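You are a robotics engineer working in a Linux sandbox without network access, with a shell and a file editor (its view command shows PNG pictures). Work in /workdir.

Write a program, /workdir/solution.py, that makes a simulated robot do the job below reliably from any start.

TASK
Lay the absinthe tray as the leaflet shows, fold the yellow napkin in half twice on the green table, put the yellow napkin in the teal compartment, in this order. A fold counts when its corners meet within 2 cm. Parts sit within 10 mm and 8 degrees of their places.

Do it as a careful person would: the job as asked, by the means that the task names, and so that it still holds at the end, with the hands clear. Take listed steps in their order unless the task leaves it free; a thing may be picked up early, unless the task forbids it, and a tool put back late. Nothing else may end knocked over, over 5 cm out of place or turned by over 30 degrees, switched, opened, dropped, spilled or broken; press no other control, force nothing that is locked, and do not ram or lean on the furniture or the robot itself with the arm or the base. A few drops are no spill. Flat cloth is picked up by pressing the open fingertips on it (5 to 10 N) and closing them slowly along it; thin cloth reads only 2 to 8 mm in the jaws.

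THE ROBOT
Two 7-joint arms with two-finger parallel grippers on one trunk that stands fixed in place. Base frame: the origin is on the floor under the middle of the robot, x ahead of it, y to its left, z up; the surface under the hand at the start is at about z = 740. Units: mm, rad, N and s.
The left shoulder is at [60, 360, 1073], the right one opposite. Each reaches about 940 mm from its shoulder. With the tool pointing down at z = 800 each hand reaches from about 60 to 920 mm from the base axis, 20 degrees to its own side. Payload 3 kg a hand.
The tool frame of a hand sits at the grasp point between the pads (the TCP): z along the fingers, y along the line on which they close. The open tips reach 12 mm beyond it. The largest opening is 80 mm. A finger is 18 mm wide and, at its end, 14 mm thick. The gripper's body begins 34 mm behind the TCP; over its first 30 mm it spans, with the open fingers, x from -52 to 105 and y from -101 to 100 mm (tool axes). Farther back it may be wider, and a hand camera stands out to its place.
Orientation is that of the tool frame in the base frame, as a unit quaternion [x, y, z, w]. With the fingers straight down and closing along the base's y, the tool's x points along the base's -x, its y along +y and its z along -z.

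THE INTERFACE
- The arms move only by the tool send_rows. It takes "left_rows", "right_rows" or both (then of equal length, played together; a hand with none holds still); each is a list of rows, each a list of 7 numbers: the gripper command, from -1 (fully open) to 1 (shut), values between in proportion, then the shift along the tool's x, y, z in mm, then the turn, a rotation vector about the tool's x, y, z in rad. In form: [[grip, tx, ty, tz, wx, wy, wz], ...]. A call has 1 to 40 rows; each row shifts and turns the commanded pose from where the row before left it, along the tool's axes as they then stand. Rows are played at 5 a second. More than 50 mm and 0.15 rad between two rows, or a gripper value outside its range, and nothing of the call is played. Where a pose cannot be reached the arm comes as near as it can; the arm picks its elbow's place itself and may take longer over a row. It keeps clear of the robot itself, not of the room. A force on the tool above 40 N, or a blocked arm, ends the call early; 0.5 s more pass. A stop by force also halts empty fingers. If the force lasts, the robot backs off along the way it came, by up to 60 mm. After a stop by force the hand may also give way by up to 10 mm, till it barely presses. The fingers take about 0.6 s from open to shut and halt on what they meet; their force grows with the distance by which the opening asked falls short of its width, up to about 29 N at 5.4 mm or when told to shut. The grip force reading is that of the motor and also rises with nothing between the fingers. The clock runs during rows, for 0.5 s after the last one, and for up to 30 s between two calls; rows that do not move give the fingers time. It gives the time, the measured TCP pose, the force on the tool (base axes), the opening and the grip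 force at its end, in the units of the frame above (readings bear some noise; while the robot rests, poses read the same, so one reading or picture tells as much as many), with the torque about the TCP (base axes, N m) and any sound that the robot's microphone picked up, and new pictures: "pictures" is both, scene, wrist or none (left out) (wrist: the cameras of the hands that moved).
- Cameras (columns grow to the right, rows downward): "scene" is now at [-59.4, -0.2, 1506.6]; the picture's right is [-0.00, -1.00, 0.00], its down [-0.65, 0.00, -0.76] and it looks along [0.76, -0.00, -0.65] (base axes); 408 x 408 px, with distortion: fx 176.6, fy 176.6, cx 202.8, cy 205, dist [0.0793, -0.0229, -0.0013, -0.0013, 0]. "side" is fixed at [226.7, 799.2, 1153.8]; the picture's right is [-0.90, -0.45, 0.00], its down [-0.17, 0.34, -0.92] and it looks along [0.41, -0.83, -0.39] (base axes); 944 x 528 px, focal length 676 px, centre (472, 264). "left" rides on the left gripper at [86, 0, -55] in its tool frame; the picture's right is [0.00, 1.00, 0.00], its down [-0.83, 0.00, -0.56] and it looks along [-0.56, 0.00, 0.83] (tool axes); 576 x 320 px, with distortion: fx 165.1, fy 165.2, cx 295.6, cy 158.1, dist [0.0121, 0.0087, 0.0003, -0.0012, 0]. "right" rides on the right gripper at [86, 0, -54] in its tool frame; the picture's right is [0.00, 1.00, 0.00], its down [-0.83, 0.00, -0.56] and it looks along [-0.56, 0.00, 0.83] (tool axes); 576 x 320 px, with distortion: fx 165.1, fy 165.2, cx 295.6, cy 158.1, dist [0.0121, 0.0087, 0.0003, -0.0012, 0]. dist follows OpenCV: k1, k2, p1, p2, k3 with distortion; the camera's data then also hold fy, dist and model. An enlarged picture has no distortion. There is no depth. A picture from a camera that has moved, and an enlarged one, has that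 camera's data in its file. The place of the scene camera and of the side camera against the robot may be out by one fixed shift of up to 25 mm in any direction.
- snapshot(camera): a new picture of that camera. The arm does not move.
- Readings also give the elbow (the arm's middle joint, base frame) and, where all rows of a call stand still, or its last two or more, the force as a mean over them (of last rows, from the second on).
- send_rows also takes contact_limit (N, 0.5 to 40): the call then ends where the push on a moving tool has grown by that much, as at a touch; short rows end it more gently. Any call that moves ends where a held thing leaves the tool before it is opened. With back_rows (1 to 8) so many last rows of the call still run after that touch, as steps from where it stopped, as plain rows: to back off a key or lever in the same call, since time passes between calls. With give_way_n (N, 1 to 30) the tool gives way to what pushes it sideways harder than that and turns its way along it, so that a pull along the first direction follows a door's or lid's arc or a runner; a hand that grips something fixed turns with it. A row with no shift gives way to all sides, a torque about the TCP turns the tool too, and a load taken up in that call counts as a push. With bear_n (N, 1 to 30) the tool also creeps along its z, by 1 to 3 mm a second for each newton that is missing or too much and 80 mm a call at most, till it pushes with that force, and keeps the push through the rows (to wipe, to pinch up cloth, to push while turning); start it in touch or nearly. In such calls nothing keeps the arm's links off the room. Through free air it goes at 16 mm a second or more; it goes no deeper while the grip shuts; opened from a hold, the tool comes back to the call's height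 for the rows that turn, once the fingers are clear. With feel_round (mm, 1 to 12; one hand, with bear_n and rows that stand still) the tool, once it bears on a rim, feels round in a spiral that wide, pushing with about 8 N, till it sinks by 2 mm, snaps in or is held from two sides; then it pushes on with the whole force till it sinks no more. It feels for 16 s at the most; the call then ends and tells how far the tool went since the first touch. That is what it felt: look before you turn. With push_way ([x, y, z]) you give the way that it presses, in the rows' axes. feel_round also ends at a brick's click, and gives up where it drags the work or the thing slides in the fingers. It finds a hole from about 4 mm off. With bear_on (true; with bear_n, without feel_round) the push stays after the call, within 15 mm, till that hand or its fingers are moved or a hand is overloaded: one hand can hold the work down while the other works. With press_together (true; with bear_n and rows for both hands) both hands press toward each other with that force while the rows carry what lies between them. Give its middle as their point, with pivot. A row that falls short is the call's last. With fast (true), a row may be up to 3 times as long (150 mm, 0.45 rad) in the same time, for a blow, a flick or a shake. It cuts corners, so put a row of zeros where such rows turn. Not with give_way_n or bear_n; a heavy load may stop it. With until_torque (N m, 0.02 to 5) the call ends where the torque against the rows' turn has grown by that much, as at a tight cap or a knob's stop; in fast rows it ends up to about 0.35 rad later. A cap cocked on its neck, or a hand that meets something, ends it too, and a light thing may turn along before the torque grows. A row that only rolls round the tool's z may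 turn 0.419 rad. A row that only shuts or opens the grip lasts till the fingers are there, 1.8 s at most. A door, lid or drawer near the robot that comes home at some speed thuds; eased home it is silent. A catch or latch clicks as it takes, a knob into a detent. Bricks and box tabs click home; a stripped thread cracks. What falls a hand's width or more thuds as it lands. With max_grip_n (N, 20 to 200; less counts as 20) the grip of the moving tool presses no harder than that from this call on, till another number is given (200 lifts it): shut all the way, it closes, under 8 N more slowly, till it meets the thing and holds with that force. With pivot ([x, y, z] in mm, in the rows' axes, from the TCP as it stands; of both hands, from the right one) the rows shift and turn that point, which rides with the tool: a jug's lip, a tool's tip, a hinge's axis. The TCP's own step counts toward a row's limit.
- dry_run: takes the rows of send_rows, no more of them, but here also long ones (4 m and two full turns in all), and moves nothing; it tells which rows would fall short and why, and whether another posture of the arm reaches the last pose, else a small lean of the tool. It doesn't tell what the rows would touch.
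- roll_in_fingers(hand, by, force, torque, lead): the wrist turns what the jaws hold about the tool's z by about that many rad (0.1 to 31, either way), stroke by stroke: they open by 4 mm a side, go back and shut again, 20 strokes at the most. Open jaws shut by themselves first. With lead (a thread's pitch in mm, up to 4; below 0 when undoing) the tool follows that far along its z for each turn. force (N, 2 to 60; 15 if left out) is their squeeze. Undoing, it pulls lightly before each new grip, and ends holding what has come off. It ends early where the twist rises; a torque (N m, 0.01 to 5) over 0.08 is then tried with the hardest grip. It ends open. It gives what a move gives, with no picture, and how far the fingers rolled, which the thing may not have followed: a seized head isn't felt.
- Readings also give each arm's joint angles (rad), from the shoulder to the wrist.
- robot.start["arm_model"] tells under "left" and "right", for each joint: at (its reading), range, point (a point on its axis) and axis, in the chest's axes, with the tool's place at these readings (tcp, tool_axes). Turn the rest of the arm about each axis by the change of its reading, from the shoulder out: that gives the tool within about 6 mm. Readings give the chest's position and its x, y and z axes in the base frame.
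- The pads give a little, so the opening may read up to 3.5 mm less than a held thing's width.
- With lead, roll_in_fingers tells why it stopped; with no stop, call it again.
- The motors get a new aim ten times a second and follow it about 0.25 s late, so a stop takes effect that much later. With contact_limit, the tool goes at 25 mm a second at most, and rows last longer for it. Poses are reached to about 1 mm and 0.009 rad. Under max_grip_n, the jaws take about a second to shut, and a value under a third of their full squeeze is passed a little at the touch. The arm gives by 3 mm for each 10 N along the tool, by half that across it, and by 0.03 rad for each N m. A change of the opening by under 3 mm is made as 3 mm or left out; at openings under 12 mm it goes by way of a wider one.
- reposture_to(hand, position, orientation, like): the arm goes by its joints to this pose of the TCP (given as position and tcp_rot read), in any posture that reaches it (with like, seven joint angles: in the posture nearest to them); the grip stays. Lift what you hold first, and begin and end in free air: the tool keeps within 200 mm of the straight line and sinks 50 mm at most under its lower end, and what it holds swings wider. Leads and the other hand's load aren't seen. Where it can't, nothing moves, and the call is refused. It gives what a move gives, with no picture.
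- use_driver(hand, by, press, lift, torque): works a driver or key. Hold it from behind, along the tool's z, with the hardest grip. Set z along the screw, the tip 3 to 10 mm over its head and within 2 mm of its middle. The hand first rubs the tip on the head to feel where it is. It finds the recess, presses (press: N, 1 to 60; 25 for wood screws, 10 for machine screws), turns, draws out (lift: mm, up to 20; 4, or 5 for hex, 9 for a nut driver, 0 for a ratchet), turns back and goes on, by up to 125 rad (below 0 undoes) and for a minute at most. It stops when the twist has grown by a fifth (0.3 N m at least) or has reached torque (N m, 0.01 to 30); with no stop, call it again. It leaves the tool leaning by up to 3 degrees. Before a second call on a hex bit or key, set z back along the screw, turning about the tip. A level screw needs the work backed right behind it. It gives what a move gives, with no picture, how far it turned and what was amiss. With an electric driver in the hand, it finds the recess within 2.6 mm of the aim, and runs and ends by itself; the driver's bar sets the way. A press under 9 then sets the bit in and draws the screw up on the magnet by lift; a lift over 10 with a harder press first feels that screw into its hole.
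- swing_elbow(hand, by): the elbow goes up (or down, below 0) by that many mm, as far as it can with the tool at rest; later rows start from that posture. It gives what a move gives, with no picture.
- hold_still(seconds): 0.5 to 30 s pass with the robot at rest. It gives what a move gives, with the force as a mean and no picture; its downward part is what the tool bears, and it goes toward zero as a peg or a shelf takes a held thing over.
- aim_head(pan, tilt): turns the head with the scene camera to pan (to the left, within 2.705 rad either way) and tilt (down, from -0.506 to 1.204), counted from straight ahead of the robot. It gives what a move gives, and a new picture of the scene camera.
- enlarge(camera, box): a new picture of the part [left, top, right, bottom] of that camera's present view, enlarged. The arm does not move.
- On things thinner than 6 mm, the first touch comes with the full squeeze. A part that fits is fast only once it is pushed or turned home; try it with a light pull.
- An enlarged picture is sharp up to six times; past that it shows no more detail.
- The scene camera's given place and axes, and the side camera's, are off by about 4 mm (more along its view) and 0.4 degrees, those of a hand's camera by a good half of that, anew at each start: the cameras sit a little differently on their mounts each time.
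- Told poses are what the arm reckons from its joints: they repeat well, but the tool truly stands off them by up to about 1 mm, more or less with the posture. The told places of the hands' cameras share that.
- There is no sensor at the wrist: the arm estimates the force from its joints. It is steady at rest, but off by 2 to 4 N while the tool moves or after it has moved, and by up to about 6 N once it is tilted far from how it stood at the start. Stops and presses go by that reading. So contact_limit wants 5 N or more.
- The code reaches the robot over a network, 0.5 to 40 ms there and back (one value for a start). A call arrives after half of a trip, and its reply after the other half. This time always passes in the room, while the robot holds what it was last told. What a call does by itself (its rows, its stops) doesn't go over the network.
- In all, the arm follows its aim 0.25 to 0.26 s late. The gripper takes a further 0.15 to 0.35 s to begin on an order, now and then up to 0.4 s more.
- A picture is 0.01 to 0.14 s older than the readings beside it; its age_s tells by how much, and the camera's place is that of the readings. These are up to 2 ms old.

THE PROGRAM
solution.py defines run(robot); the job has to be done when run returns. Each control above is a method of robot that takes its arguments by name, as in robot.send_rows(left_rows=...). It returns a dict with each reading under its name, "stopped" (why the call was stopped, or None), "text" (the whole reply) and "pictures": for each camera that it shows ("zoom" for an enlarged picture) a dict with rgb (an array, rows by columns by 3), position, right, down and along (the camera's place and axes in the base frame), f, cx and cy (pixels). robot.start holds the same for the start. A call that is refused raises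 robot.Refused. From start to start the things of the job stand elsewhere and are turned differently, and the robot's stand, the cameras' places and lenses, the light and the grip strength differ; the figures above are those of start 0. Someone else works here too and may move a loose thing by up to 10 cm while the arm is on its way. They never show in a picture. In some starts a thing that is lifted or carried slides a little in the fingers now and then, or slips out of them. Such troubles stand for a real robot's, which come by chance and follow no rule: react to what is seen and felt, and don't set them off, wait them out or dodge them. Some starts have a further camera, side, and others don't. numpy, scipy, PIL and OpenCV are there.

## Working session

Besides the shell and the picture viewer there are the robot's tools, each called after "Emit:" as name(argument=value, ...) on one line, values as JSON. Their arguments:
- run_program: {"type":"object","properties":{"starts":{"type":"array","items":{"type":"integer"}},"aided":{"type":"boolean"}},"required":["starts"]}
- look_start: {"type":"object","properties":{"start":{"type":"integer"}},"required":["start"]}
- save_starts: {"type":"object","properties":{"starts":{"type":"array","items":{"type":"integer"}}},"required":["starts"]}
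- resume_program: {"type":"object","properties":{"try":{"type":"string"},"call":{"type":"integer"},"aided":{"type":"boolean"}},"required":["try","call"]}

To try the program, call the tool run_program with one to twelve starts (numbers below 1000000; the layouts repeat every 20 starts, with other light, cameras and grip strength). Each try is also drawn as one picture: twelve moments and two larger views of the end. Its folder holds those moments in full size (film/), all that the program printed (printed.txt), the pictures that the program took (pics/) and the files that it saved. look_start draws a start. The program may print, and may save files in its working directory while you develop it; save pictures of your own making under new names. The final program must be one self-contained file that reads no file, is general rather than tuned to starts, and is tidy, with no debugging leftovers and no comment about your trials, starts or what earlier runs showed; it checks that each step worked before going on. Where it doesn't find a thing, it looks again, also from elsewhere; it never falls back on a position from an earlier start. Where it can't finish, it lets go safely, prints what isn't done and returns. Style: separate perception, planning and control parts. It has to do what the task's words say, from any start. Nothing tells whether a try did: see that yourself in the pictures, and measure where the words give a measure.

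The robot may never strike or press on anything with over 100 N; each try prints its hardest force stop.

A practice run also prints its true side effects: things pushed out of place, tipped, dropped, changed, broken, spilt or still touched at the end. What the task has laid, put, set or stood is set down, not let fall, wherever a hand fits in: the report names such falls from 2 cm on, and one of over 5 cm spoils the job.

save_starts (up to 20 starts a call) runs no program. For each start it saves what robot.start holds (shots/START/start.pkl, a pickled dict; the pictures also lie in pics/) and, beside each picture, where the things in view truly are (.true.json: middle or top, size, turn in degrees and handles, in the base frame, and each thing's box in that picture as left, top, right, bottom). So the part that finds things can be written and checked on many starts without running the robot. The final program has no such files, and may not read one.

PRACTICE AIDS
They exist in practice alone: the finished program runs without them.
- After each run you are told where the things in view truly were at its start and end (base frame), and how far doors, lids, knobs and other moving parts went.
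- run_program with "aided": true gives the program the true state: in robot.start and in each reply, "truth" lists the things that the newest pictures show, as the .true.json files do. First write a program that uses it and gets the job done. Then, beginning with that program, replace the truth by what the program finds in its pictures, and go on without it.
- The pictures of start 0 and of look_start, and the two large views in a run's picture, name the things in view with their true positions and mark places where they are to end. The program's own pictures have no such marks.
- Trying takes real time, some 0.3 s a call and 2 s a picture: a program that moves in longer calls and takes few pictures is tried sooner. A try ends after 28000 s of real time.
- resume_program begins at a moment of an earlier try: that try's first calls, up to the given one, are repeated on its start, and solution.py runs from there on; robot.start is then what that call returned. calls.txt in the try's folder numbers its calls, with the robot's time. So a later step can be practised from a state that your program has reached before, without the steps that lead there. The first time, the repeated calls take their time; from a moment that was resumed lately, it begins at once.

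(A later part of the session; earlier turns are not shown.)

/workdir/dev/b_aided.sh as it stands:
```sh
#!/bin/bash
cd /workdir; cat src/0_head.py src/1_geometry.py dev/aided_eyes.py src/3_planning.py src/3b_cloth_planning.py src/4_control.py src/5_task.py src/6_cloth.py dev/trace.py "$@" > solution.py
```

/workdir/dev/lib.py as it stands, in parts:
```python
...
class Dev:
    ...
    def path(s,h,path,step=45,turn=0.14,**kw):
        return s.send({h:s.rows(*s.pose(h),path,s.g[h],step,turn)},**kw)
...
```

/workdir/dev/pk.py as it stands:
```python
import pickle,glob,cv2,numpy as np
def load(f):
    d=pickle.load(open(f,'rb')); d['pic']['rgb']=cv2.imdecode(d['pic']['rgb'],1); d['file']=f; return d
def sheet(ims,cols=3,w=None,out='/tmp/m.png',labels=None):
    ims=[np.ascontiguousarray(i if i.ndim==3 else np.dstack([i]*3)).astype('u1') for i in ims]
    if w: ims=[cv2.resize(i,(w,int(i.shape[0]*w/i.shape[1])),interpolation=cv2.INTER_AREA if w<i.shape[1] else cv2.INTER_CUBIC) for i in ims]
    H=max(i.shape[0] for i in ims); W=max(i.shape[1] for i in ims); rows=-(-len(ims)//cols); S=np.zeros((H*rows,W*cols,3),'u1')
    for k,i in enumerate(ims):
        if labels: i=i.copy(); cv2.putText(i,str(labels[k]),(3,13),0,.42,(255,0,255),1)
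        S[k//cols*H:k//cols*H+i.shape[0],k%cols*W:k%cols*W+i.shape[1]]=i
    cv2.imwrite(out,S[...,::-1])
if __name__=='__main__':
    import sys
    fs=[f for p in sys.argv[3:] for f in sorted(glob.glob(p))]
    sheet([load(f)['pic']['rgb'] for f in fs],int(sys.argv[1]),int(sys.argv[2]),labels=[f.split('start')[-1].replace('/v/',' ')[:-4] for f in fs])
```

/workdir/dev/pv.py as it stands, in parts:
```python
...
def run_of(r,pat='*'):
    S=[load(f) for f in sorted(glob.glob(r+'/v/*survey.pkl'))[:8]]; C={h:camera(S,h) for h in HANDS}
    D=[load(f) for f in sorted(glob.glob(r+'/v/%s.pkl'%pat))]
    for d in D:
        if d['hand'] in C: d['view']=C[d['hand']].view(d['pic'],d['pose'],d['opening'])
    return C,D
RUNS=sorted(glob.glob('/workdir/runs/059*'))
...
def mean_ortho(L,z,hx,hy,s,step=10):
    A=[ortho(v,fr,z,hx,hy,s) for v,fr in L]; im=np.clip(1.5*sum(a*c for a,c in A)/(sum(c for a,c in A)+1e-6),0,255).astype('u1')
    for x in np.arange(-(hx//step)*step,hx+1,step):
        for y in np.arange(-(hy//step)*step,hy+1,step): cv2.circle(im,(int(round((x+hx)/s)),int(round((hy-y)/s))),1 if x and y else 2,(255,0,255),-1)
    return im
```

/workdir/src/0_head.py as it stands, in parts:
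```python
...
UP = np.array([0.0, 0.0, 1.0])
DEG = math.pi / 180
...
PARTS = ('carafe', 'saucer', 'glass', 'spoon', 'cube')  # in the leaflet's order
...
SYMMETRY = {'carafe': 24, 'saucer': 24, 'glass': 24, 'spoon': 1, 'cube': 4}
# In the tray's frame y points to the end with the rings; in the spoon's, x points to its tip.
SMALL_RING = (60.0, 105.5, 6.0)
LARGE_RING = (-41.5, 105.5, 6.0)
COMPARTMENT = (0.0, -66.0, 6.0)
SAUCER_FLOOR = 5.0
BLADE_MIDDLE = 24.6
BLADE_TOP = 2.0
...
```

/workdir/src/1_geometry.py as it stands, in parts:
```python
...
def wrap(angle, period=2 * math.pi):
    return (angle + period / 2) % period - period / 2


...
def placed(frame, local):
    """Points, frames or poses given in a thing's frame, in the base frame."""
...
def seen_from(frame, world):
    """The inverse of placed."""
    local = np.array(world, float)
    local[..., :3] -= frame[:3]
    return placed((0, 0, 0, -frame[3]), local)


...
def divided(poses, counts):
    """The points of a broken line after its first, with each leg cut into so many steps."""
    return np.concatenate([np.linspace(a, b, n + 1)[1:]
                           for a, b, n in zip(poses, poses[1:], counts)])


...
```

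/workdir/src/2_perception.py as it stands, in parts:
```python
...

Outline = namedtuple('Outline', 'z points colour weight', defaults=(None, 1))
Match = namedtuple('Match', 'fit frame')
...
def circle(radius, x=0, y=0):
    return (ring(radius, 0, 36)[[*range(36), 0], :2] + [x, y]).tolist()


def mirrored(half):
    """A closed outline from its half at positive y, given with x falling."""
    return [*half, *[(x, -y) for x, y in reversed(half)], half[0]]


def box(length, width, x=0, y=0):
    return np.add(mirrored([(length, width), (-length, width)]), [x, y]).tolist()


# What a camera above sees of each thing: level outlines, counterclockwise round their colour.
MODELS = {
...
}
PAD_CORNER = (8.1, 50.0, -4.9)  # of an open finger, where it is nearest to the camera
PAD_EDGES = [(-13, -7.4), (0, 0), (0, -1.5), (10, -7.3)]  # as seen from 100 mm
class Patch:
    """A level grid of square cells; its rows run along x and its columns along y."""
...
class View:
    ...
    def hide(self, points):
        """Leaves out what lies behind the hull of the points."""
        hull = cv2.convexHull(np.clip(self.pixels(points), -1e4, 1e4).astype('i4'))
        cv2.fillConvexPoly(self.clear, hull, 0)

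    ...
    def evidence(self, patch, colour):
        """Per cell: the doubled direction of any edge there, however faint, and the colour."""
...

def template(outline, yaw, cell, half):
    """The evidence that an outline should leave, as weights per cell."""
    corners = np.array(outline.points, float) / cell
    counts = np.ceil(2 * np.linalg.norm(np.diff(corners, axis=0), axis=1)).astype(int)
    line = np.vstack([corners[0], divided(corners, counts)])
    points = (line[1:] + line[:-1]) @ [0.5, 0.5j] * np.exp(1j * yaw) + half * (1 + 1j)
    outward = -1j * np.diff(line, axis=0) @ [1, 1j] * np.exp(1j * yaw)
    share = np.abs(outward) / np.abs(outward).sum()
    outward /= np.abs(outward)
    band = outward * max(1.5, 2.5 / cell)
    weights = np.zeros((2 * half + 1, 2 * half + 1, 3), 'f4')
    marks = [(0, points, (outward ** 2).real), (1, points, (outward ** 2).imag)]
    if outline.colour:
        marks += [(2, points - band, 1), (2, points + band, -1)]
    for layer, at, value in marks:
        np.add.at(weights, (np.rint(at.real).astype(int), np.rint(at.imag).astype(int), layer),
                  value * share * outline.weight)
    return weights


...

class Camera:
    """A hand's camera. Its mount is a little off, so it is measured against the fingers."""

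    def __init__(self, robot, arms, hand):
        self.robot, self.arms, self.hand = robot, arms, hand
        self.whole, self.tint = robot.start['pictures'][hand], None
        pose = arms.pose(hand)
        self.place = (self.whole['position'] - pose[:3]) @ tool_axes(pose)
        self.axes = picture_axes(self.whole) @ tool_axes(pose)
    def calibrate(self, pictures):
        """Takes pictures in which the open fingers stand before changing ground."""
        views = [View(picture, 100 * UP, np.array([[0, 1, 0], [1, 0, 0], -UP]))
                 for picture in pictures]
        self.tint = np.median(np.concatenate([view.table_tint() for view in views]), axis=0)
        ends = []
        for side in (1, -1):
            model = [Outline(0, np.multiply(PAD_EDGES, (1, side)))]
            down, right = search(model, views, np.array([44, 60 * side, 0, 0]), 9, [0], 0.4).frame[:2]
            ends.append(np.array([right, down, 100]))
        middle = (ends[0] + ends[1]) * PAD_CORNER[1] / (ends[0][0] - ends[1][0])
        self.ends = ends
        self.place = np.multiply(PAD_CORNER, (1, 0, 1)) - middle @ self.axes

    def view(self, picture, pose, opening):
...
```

View /tmp/m.png

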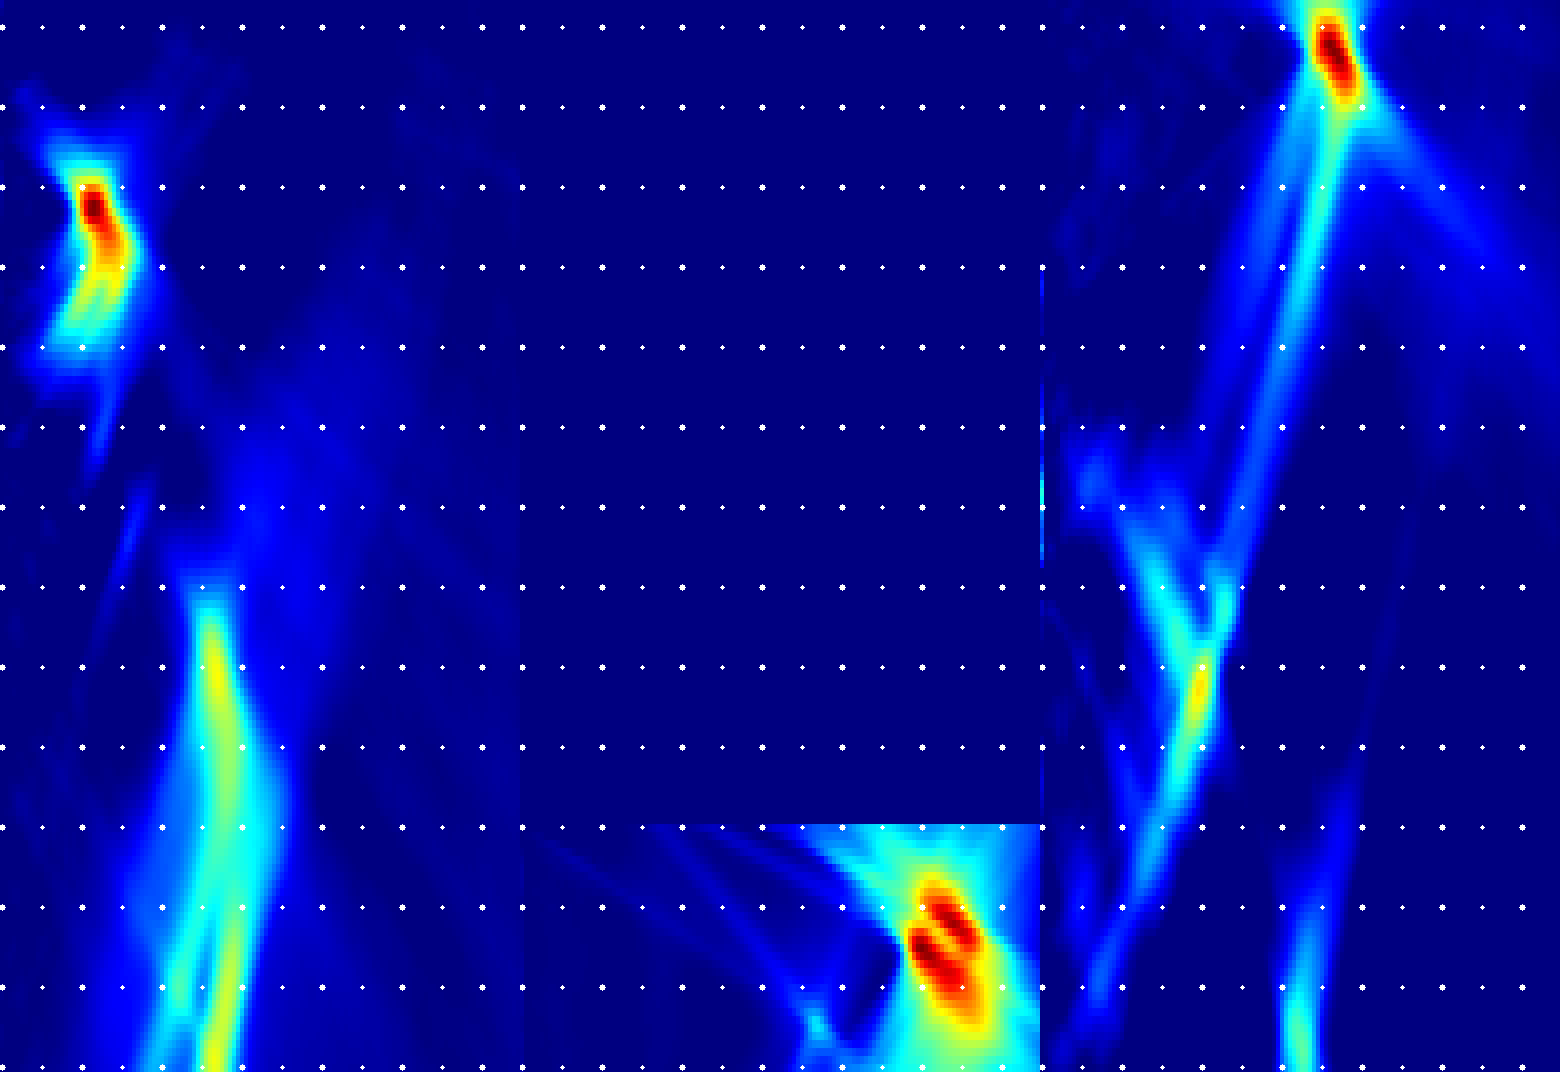

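View /tmp/n.png

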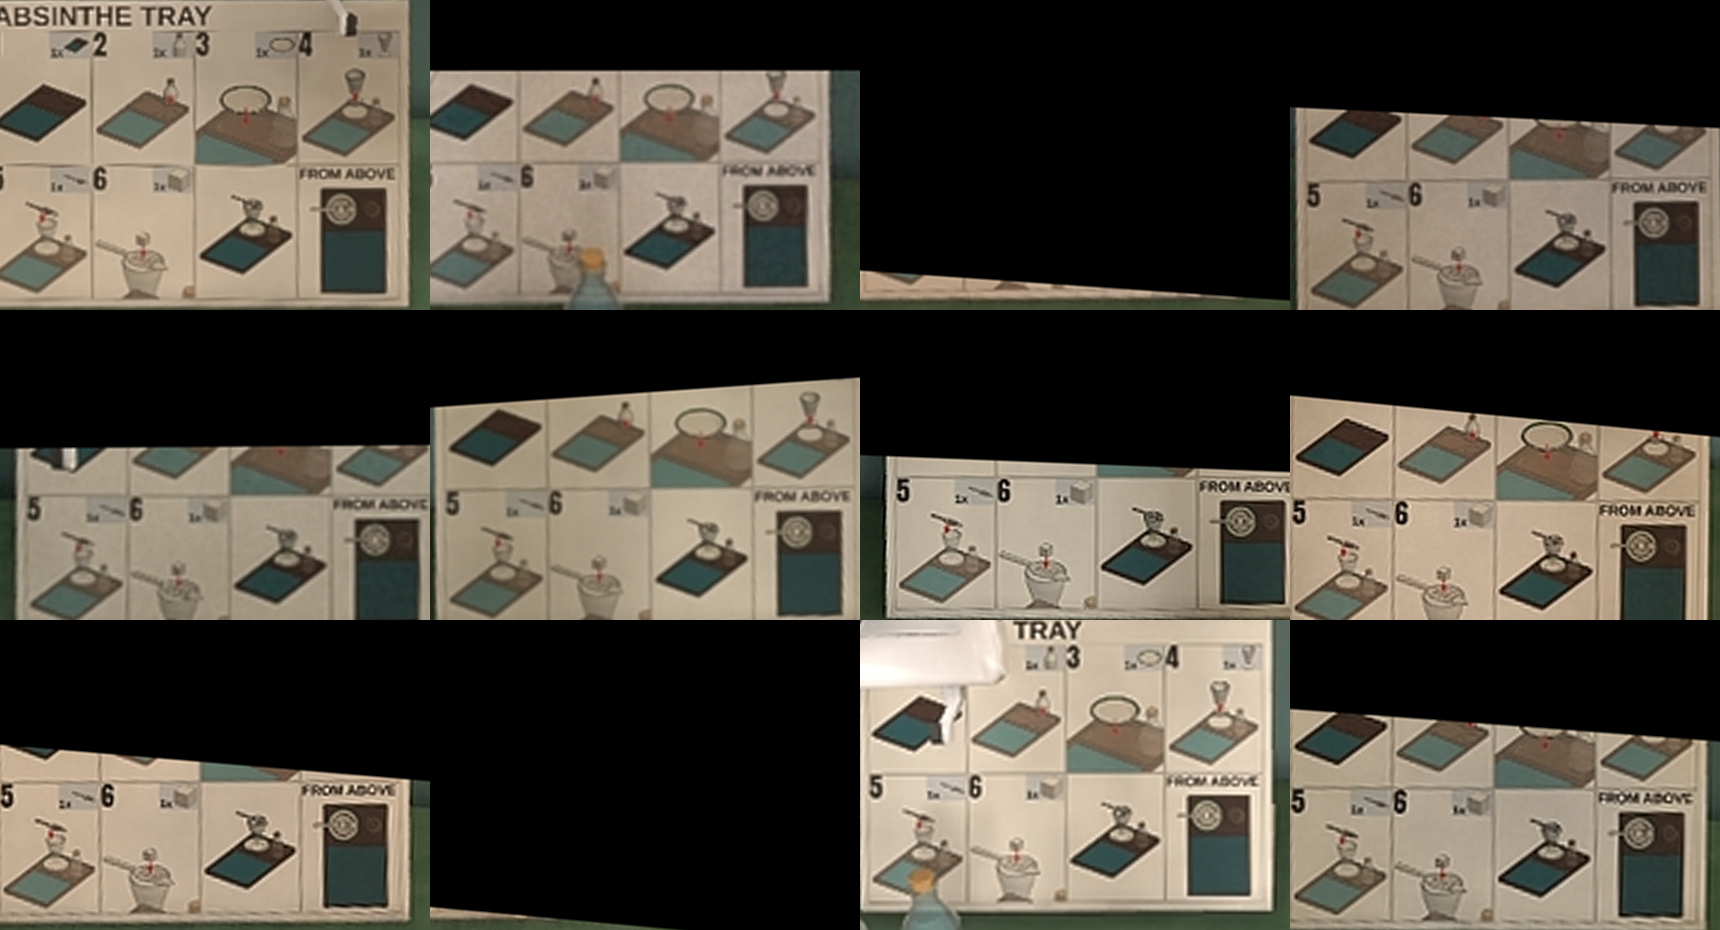

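```bash
cd /workdir && python3 - <<'E'
import sys; sys.path[:0]=['/workdir/dev']
from pv import *
D=[d for r in RUNS for d in run_of(r,'00?_survey')[1]+run_of(r,'*find_spoon')[1] if 'view' in d]
L=lambda n,c:[(d['view'],d['truth'][n]) for d in D if n in d['seen'] and c(d)]
sp=L('spoon',lambda d:d['tag']=='find_spoon' and 750<d['truth']['spoon'][2]<765 and d['span']==150)
sp2=L('spoon',lambda d:d['tag']=='find_spoon' and d['truth']['spoon'][2]<750)
ims=[mean_ortho(sp,2,90,25,.125),mean_ortho(sp2,2,90,25,.125),mean_ortho(L('rest',lambda d:d['tag'] in('survey','find_spoon') and d.get('span')!=150),6,144,40,.2)]
sheet(ims,1)
tr=L('tray',lambda d:d['tag']=='survey'); sheet([mean_ortho(tr,z,130,190,.35) for z in (6,22)],2,out='/tmp/n.png')
E
```

```text
(no output)
```

View /tmp/m.png

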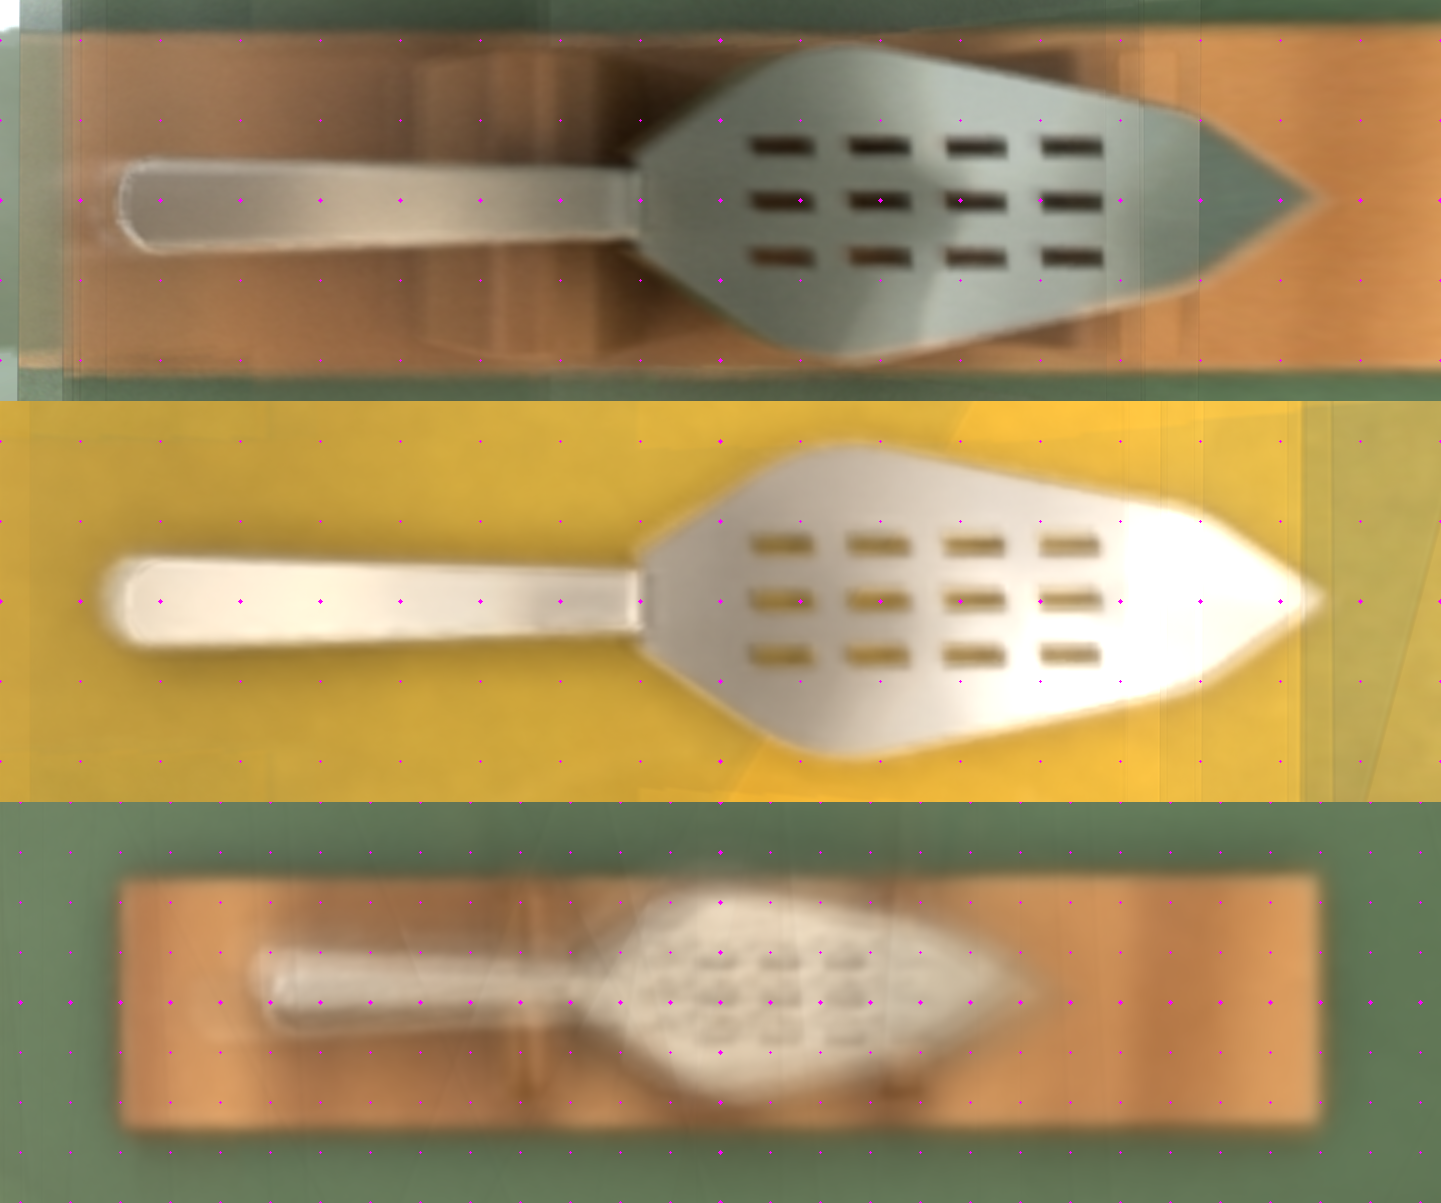

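View /tmp/n.png

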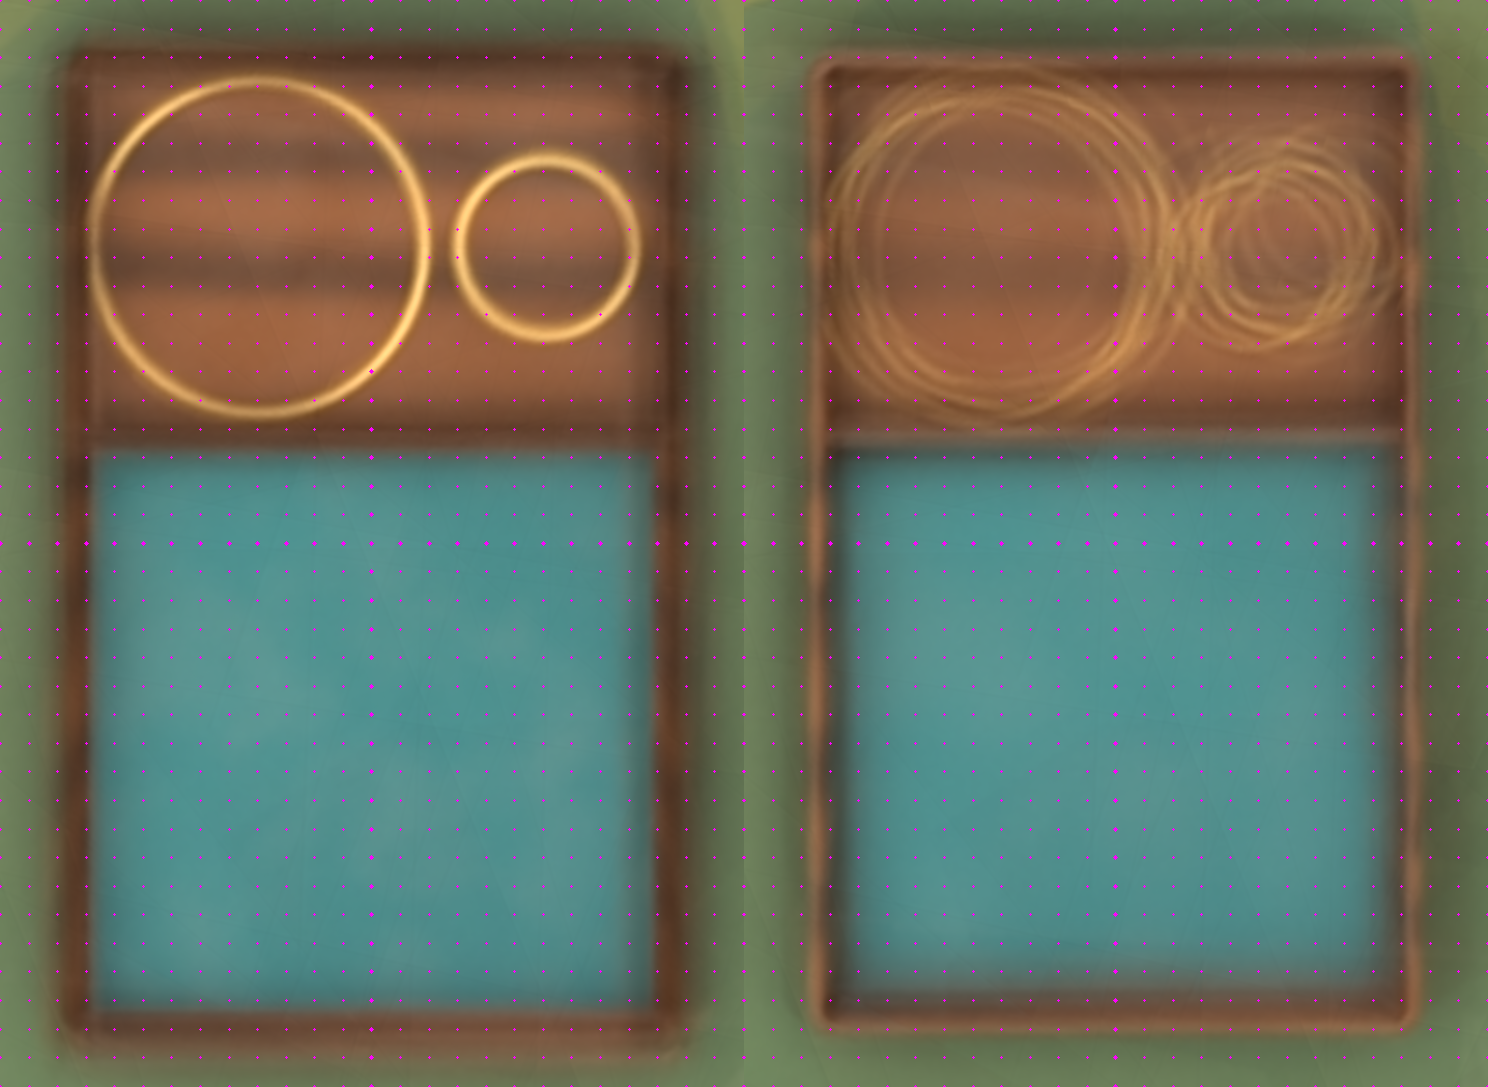

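```bash
cd /workdir && ls start0/pics shots/0/pics; python3 -c "
import json,glob
for f in glob.glob('shots/0/pics/*scene*.true.json'): print(json.dumps(json.load(open(f)))[:3500])"
```

```text
shots/0/pics:
000_left.json
000_left.png
000_left.true.json
000_right.json
000_right.png
000_right.true.json
000_scene.json
000_scene.png
000_scene.true.json
000_side.json
000_side.png
000_side.true.json

start0/pics:
000_left.json
000_left.png
000_right.json
000_right.png
000_scene.json
000_scene.png
000_side.json
000_side.png
{"time_s": 0.0, "things": [{"name": "walnut serving tray", "centre": [602.0, -323.0, 751.0], "size": [215.0, 345.0, 22.0], "yaw": -109.0, "tilt": 0, "foot_top_z": [740.0, 762.0], "box": [232, 204, 278, 259]}, {"name": "corked water carafe", "centre": [806.0, 349.0, 794.0], "size": [54.0, 54.0, 108.0], "yaw": 2.0, "tilt": 0, "foot_top_z": [740.0, 848.0], "box": [141, 192, 150, 208]}, {"name": "green-rimmed saucer", "centre": [556.0, 222.0, 749.0], "size": [110.0, 107.0, 18.0], "yaw": -172.0, "tilt": 0, "foot_top_z": [740.0, 757.0], "box": [148, 226, 169, 243]}, {"name": "absinthe glass", "centre": [692.0, 263.0, 803.0], "size": [74.0, 74.0, 127.0], "yaw": -173.0, "tilt": 0, "foot_top_z": [740.0, 867.0], "box": [146, 199, 161, 221]}, {"name": "slotted spoon", "centre": [488.0, 363.0, 760.0], "size": [152.0, 39.0, 4.0], "yaw": -179.0, "tilt": 0, "foot_top_z": [758.0, 762.0], "box": [122, 232, 134, 257]}, {"name": "sugar cube", "centre": [726.0, 91.0, 748.0], "size": [16.0, 16.0, 16.0], "yaw": 171.0, "tilt": 0, "foot_top_z": [740.0, 756.0]}, {"name": "yellow napkin", "centre": [566.0, 4.0, 740.0], "corners": [[720.0, -141.0, 741.0], [706.0, 162.0, 741.0], [403.0, 154.0, 741.0], [416.0, -148.0, 741.0]], "top_z": 742.0, "own_corners": [[403.0, 154.0, 741.0], [416.0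, -148.0, 741.0], [720.0, -141.0, 741.0], [706.0, 162.0, 741.0]], "lies_open": 1.0, "box": [168, 214, 230, 261]}, {"name": "green table", "top": [720.0, 0.0, 740.0], "size": [1280.0, 700.0], "yaw": -90.0}, {"name": "teal compartment", "top": [539.0, -302.0, 746.0], "size": [200.0, 198.0], "yaw": -109.0}, {"name": "spoon rest", "centre": [507.0, 363.0, 749.0], "size": [50.0, 240.0, 18.0], "yaw": -89.0, "tilt": 0, "foot_top_z": [740.0, 758.0], "box": [116, 225, 141, 264]}, {"name": "leaflet", "centre": [916.0, 16.0, 873.0], "size": [420.0, 193.0, 265.0], "yaw": -89.0, "tilt": 0, "foot_top_z": [740.0, 1005.0], "box": [164, 156, 230, 204]}]}
```

View /workdir/start0/pics/000_side.png

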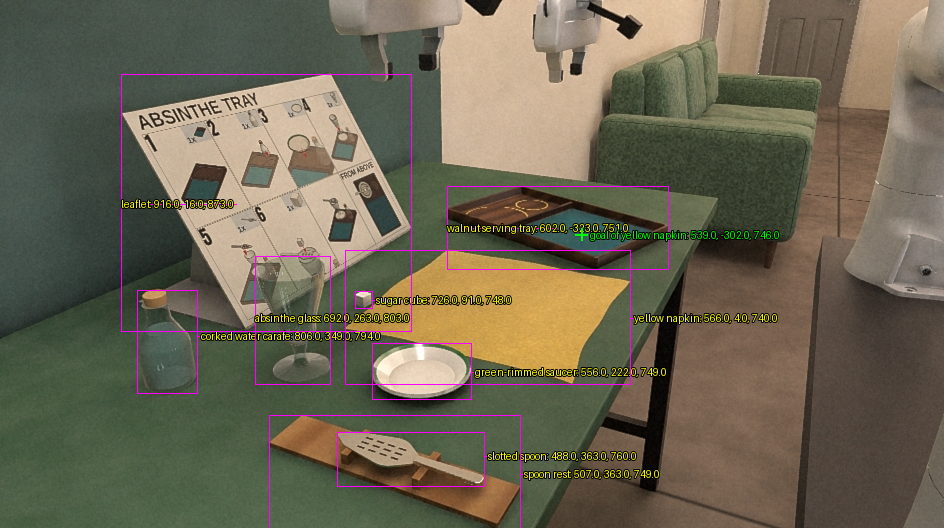

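```bash
cd /workdir && python3 - <<'E'
p='src/0_head.py'; s=open(p).read()
s=s.replace("SMALL_RING = (60.0, 105.5, 6.0)","SMALL_RING = (61.4, 103.8, 6.0)").replace("LARGE_RING = (-41.5, 105.5, 6.0)","LARGE_RING = (-39.5, 103.8, 6.0)").replace("BLADE_MIDDLE = 24.6","BLADE_MIDDLE = 25.3")
open(p,'w').write(s)
p='src/2_perception.py'; s=open(p).read()
a=s.index("# What a camera above sees"); b=s.index("PAD_CORNER")
s=s[:a]+'''SPOON_OUTLINE = mirrored([(75.5, 0), (60, 10.8), (18, 19.6), (13, 19.6), (7, 17.6), (-10.5, 6),
                          (-11, 4.1), (-71, 5.9), (-75.5, 2.5)])
SPOON_SLOTS = [box(4, 1.1, x, y) for x in (7.7, 19.8, 31.9, 44) for y in (-6.9, 0, 6.9)]
RINGS = [circle(58.2, *LARGE_RING[:2]), circle(30.5, *SMALL_RING[:2])]

# What a camera above sees of each thing: level lines, counterclockwise round their colour.
MODELS = {
    'table': [Layer(0, [[(0, 400), (0, -400)]], 'green')],
    'leaflet': [Layer(1, [[(0, 210), (0, -210)]], 'paper'),
                Layer(9, [[(10, 210), (0, 210)], [(0, -210), (10, -210)]], 'paper', 0.5)],
    'tray': [Layer(6, [box(99, 98, *COMPARTMENT[:2])], 'teal', 0.5), Layer(6, RINGS),
             Layer(21, [box(106, 171)])],
    'rest': [Layer(6, [box(120, 25)], 'wood')],
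    'carafe': [Layer(107.5, [circle(11.6)], 'wood'), Layer(50, [circle(27)], None, 0.5),
               Layer(1, [circle(26.5)], None, 0.5)],
    'saucer': [Layer(15, [circle(50)], 'white'), Layer(18.5, [circle(53.8)])],
    'glass': [Layer(127.3, [circle(36.4)], None, 2), Layer(102, [circle(33.4)]),
              Layer(47, [circle(19.8)]), Layer(3, [circle(32.3)])],
    'spoon': [Layer(2, [SPOON_OUTLINE], None, 2), Layer(2, SPOON_SLOTS)],
    'cube': [Layer(16, [box(8, 8)], 'white')],
}
CELL = {'table': 3, 'leaflet': 4, 'tray': 4, 'rest': 4, 'saucer': 3}  # for a first search, else 2
'''+s[b:]
s=s.replace("Outline = namedtuple('Outline', 'z points colour weight'","Layer = namedtuple('Layer', 'z lines colour weight'")
a=s.index("def template("); b=s.index("class Camera:")
s=s[:a]+'''def extent(layer):
    return np.linalg.norm(np.concatenate(layer.lines), axis=1).max()


def templates(layer, yaws, cell, half):
    """For each yaw, the evidence that a layer should leave, as weights per cell."""
    pieces = []
    for line in layer.lines:
        corners = np.array(line) @ [1, 1j] / cell
        counts = np.ceil(2 * np.abs(np.diff(corners))).astype(int)
        pieces.append(np.append(corners[0], divided(corners, counts)))
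    middles = np.concatenate([(piece[1:] + piece[:-1]) / 2 for piece in pieces])
    steps = np.concatenate([np.diff(piece) for piece in pieces])
    shares = layer.weight * np.abs(steps) / np.abs(steps).sum()
    for turn in np.exp(1j * yaws):
        points, outward = middles * turn + half * (1 + 1j), -1j * turn * steps / np.abs(steps)
        marks = [(0, points, (outward ** 2).real), (1, points, (outward ** 2).imag)]
        if layer.colour:
            marks += [(2, points - side * outward * max(1, 2 / cell), side) for side in (1, -1)]
        weights = np.zeros((2 * half + 1, 2 * half + 1, 3), 'f4')
        for kind, at, value in marks:
            np.add.at(weights, (np.rint(at.real).astype(int), np.rint(at.imag).astype(int), kind),
                      value * shares)
        yield weights


def search(model, views, frame, reach, turns, cell):
    """Where near a frame, and in which of the turns from it, a model fits the views best."""
    yaws, reach = frame[3] + np.asarray(turns, float), np.ceil(np.broadcast_to(reach, 2) / cell)
    fits = np.zeros((len(yaws), *(2 * reach + 1).astype(int)), 'f4')
    for layer in model:
        half = int((extent(layer) + 2) / cell) + 3
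        patch = Patch(frame[:3] + UP * layer.z, (reach + half - 0.01) * cell, cell)
        found, cover = map(sum, zip(*(view.evidence(patch, layer.colour) for view in views)))
        found = np.zeros(3, 'f4') + found / np.maximum(cover, 1)
        for fit, weights in zip(fits, templates(layer, yaws, cell, half)):
            fit += cv2.matchTemplate(found, weights, cv2.TM_CCORR)
    fits /= sum(layer.weight * (2 if layer.colour else 1) for layer in model)
    peak = np.array(np.unravel_index(fits.argmax(), fits.shape))
    low = np.maximum(peak - 3, 0)
    near = fits[tuple(slice(a, b + 4) for a, b in zip(low, peak))]
    turn, *cells = low + ndimage.center_of_mass(np.maximum(near - fits.max() * 0.9, 1e-9))
    return Match(float(fits.max()), np.array([*frame[:2] + (cells - reach) * cell, frame[2],
                                              np.interp(turn, range(len(yaws)), yaws)]))


def locate(name, views, frame, reach, swing):
    """The best match for a thing within a reach and a turn of a frame, coarse and then fine."""
    model, cell = MODELS[name], CELL.get(name, 2)
    swing = min(swing, math.pi / SYMMETRY.get(name, 1)) * (SYMMETRY.get(name) != 24)
    for cell in (cell, cell / 3):
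        step = 1.2 * cell / max(map(extent, model))
        count = math.ceil(swing / step)
        match = search(model, views, frame, reach, step * np.arange(-count, count + 1), cell)
        frame, reach, swing = match.frame, np.minimum(reach, 2 * cell), min(swing, step)
    return match


'''+s[b:]
s=s.replace("[Outline(0, np.multiply(PAD_EDGES, (1, side)))]","[Layer(0, [np.multiply(PAD_EDGES, (1, side))])]")
open(p,'w').write(s)
E
cat > dev/t_find.py <<'E'
import sys; sys.path[:0]=['/workdir/dev']
from pv import *
rng=np.random.default_rng(0); out=[]
for r in RUNS:
    C,D=run_of(r,'*find*')
    for d in D:
        n=d['name']
        if n not in d['seen'] or (sys.argv[1:] and n not in sys.argv[1:]): continue
        T=d['truth'][n]; reach={300:120,200:50,150:35}[d['span']]; g=T+[*rng.uniform(-.7,.7,2)*reach,0,rng.uniform(-.2,.2)]; t=time.time()
        m=locate(n,[d['view']],g,reach,.35); t=time.time()-t
        e=seen_from([*T[:3],d['pose'][3]],m.frame[:3])[:2]; ey=wrap(m.frame[3]-T[3],2*math.pi/SYMMETRY[n])/DEG*(SYMMETRY[n]<24)
        v=d['view']; keep=v.clear.copy(); L=np.concatenate([np.c_[np.concatenate(l.lines)*1.15,np.full(len(np.concatenate(l.lines)),l.z)] for l in MODELS[n]]); v.hide(placed(T,L)); f=locate(n,[v],g,reach,.35).fit; v.clear=keep
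        out.append((n,d['span'],T[2]>765 or d['span']==200,m.fit,f,*e,ey,t,d['file'][18:]))
for n in PARTS:
    for sp in (300,150,200):
        O=[o for o in out if o[0]==n and o[1]==sp]
        if not O: continue
        A=np.array([o[3:9] for o in O]); ok=np.hypot(A[:,2],A[:,3])<4
        print(n,sp,len(O),'fit min %.2f med %.2f false max %.2f'%(A[ok,0].min(),np.median(A[ok,0]),A[:,1].max()),'err',A[ok,2:5].mean(0),'sd',A[ok,2:5].std(0),'max',abs(A[ok,2:5]).max(0),'t %.2f'%A[:,5].mean())
        for o,k in zip(O,ok):
            if not k: print('    BAD',np.array(o[3:9]),o[9])
E
python3 dev/t_find.py
```

```text
carafe 300 16 fit min 0.63 med 0.71 false max 0.31 err [-0.73 -0.19  0.  ] sd [0.59 0.78 0.  ] max [1.75 1.86 0.  ] t 0.03
carafe 150 16 fit min 0.54 med 0.67 false max 0.16 err [-0.27 -0.16  0.  ] sd [0.76 0.65 0.  ] max [2.04 1.68 0.  ] t 0.02
carafe 200 16 fit min 0.38 med 0.63 false max 0.20 err [-0.23 -0.26  0.  ] sd [0.51 0.53 0.  ] max [1.19 1.39 0.  ] t 0.02
saucer 300 18 fit min 0.95 med 0.96 false max 0.16 err [ 0.25 -0.26  0.  ] sd [0.55 0.77 0.  ] max [1.37 1.47 0.  ] t 0.02
saucer 150 18 fit min 0.76 med 0.82 false max 0.08 err [ 0.2  -0.18  0.  ] sd [0.54 0.83 0.  ] max [0.89 1.59 0.  ] t 0.02
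saucer 200 11 fit min 0.80 med 0.87 false max 0.13 err [-0.05 -0.13  0.  ] sd [0.49 0.64 0.  ] max [1.2  1.31 0.  ] t 0.02
glass 300 14 fit min 0.33 med 0.43 false max 0.21 err [ 0.12 -0.07  0.  ] sd [0.72 0.75 0.  ] max [1.27 1.94 0.  ] t 0.04
    BAD [  0.37   0.19 -37.84  -2.34  -0.     0.04] start242/v/027_find_glass.pkl
glass 150 14 fit min 0.26 med 0.43 false max 0.13 err [ 0.21 -0.41  0.  ] sd [0.5  1.01 0.  ] max [1.04 3.38 0.  ] t 0.03
glass 200 11 fit min 0.35 med 0.45 false max 0.21 err [ 0.14 -0.01  0.  ] sd [0.53 0.74 0.  ] max [0.99 1.14 0.  ] t 0.03
    BAD [  0.33   0.2  -38.15  -1.52   0.     0.03] start242/v/031_find_glass.pkl
    BAD [  0.29   0.21 -34.79  -2.91   0.     0.03] start247/v/021_find_glass.pkl
spoon 300 16 fit min 0.41 med 0.80 false max 0.39 err [0.2  0.03 0.28] sd [0.48 0.61 0.31] max [1.03 1.09 0.78] t 0.21
spoon 150 16 fit min 0.64 med 0.76 false max 0.16 err [-0.18  0.1   0.22] sd [0.59 0.45 0.25] max [1.67 1.08 0.7 ] t 0.14
spoon 200 13 fit min 0.56 med 0.68 false max 0.26 err [-0.13  0.02  0.02] sd [0.79 0.37 0.29] max [1.43 0.85 0.53] t 0.15
cube 300 10 fit min 0.71 med 0.87 false max 0.42 err [-0.17 -0.31  0.04] sd [0.56 0.56 0.53] max [0.95 1.67 1.2 ] t 0.02
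cube 150 10 fit min 0.73 med 0.82 false max 0.51 err [-0.59 -0.34 -0.13] sd [0.58 0.54 0.49] max [1.39 1.42 1.01] t 0.01
cube 200 10 fit min 0.42 med 0.54 false max 0.44 err [-0.58 -0.19  0.14] sd [0.59 0.58 0.68] max [1.5  0.75 1.14] t 0.01
    BAD [  0.38   0.37 -63.74 -11.72   9.46   0.01] start243/v/061_find_cube.pkl
    BAD [  0.43   0.44  -7.84 -33.15  43.79   0.01] start250/v/044_find_cube.pkl
    BAD [  0.38   0.37 -51.13 -12.84 -26.28   0.01] start257/v/041_find_cube.pkl
```

```bash
cd /workdir && python3 dev/pk.py 3 576 runs/059_start242/v/027* runs/059_start242/v/031* runs/059_start247/v/021* runs/059_start243/v/061* runs/059_start250/v/044* runs/059_start257/v/041*; grep "find.*glass" runs/059_start24[27]/log.txt; tail -12 runs/059_start257/log.txt | cut -c1-150;  grep -n "spoon\|cube" runs/059_start257/log.txt | cut -c1-170
```

```text
runs/059_start242/log.txt:find left glass 300 [852.,414.,740.,-3.1] d [0.,0.,0.,0.] tilt 0
runs/059_start242/log.txt:find left glass 150 [848.,479.,740.,-3.1] d [-4.,65.,0.,0.] tilt 0
runs/059_start242/log.txt:find left glass 300 [847.,490.,740.,-3.1] d [-1.,11.,0.,0.] tilt 0
runs/059_start242/log.txt:find left glass 150 [847.,490.,740.,-3.1] d [0.,0.,0.,0.] tilt 0
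runs/059_start242/log.txt:find right glass 300 [525.,-302.,751.,2.7] d [0.,0.,0.,0.] tilt 0
runs/059_start242/log.txt:find right glass 150 [525.,-302.,751.,2.7] d [0.,0.,0.,0.] tilt 0
runs/059_start242/log.txt:find right glass 200 [528.,-305.,751.,7.2] d [0.,0.,0.,0.] tilt 0
runs/059_start247/log.txt:find left glass 300 [599.,298.,740.,0.1] d [0.,0.,0.,0.] tilt 0
runs/059_start247/log.txt:find left glass 150 [599.,298.,740.,0.1] d [0.,0.,0.,0.] tilt 0
runs/059_start247/log.txt:find left glass 200 [616.,-154.,751.,4.8] d [0.,1.,0.,0.] tilt 0
  STOP right stopped in row 7 (right hand): the force on the tool changed by as muc [-5.1,5.8,0.1] [612.,99.8,930.9,2.4,0.3,0.] []
NAP hang S 22.0 [[5,-10,-1],[-8,0,4],[-2,11,-2],[5,-1,-1]] at [442.,33.5,795.] open 2.8 3.5 t 389.6
NAP held S 17.1 [[4,-8,-1],[-1,-5,1],[-3,7,0],[0,6,0]] at [483.,114.2,742.] open 2.9 3.5 t 394.8
NAP held S 19.4 [[6,-8,-1],[-1,-4,1],[-4,8,0],[-1,4,-1]] at [482.2,113.8,741.8] open 2.9 3.5 t 404.4
NAP folded S 18.7 [[6,-8,-1],[-1,-4,1],[-3,8,0],[-1,4,-1]] at [481.8,114.,741.8] open 29.9 79.9 t 425.2
  STOP right None [-1.3,-1.2,8.4] [701.8,118.5,761.9,0.,0.,-0.] ['right hand out of reach, approached as far as the arm can: row 1 (row 1: the arm is 
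  STOP right None [26.7,-119.4,26.] [628.6,-16.,991.5,-0.,-0.3,0.] ['right hand out of reach, approached as far as the arm can: row 13 (row 13: joint 
  STOP left None [-0.2,0.2,-4.5] [379.9,540.5,1055.5,-0.,-0.,0.] ['right hand out of reach, approached as far as the arm can: row 1 (row 1: joint 1 at
  STOP right None [-0.1,-1.3,-60.6] [628.5,-17.3,999.4,-0.,-0.3,0.] ['right hand out of reach, approached as far as the arm can: row 1 (row 1: joint 1
  STOP right None [66.7,-165.6,43.] [668.6,-62.2,1008.5,-0.,-0.3,0.] ['right hand out of reach, approached as far as the arm can: row 9 (row 9: joint 
  STOP left None [0.4,-0.2,-4.5] [380.6,540.5,1055.5,-0.,-0.,-0.] ['right hand out of reach, approached as far as the arm can: row 1 (row 1: joint 1 a
  STOP right None [-0.2,-1.,-46.1] [668.4,-63.2,1013.9,0.,-0.3,-0.] ['right hand out of reach, approached as far as the arm can: row 1 (row 1: joint 1
24:PLAN spoon left cost 2.8 spot [621.2,120.,741.,3.1] yaw -28 pitch 0 rel roll 0 spin 0 cpu 1.5
26:find left spoon 300 [706.,506.,758.,-0.5] d [0.,0.,0.,0.] tilt 0
27:find left spoon 150 [706.,506.,758.,-0.5] d [0.,0.,0.,0.] tilt 0
28:  held spoon hover [-40.,-0.9,7.8] yaw 180 tilt 0 foot 781.0 open 9.2 z 790.9 F [0.1, -0.4, 2.3]
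30:  held spoon down [-39.3,-0.2,7.4] yaw -180 tilt 0 foot 743.0 open 9.2 z 753.6 F [-1.7, -1.0, 2.2]
31:find left spoon 200 [622.,120.,741.,-3.1] d [0.8,0.,0.,0.] tilt 0
32:PLAN spoon left cost 2.2 spot None yaw 0 pitch 10 rel roll 0 spin 0 cpu 0.0
33:find left spoon 300 [622.,120.,741.,-3.1] d [0.,0.,0.,0.] tilt 0
34:find left spoon 150 [622.,120.,741.,-3.1] d [0.,0.,0.,0.] tilt 0
35:  held spoon hover [19.5,0.3,10.3] yaw -0 tilt 4 foot 910.0 open 8.1 z 927.6 F [0.1, -1.2, 1.2]
36:  held spoon down [18.4,-0.2,9.2] yaw -0 tilt 3 foot 877.0 open 8.2 z 893.2 F [-0.2, -0.2, 3.8]
37:find left spoon 200 [448.,-259.,740.,1.6] d [-92.,-14.1,-138.,15.] tilt 0
38:PLAN spoon right cost 4.4 spot None yaw 91 pitch 10 rel roll 0 spin 0 cpu 0.0
40:find right spoon 300 [448.,-259.,740.,1.6] d [0.,0.,0.,0.] tilt 0
41:find right spoon 150 [448.,-259.,740.,1.6] d [0.,0.,0.,0.] tilt 0
42:  held spoon hover [-39.3,-0.4,19.4] yaw -180 tilt 0 foot 914.0 open 8.9 z 928.2 F [-0.3, 0.8, 0.4]
43:  held spoon down [-39.2,-0.3,19.1] yaw -180 tilt 0 foot 879.0 open 8.9 z 893.1 F [-0.7, 0.3, -0.8]
44:find right spoon 200 [541.,-244.,878.,1.3] d [1.,0.9,0.,0.] tilt 0
45:LAID spoon [1.3,0.,0.] t 213.1
46:PLAN cube left cost 3.5 spot None yaw -62 pitch 0 rel roll 0 spin 180 cpu 0.0
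47:find left cube 300 [612.,305.,740.,-2.7] d [0.,0.,0.,0.] tilt 0
48:find left cube 150 [612.,305.,740.,-2.7] d [0.,0.,0.,0.] tilt 0
49:  held cube hover [-0.1,0.,6.9] yaw -90 tilt 0 foot 916.0 open 15.3 z 930.9 F [-1.8, -1.2, 1.4]
50:  held cube down [0.2,0.5,6.1] yaw -90 tilt 0 foot 881.0 open 15.3 z 895.1 F [-1.0, -2.2, 3.4]
51:find left cube 200 [546.,-221.,880.,4.5] d [0.,0.,0.,0.] tilt 0
52:LAID cube [0.,0.,0.] t 242.3
```

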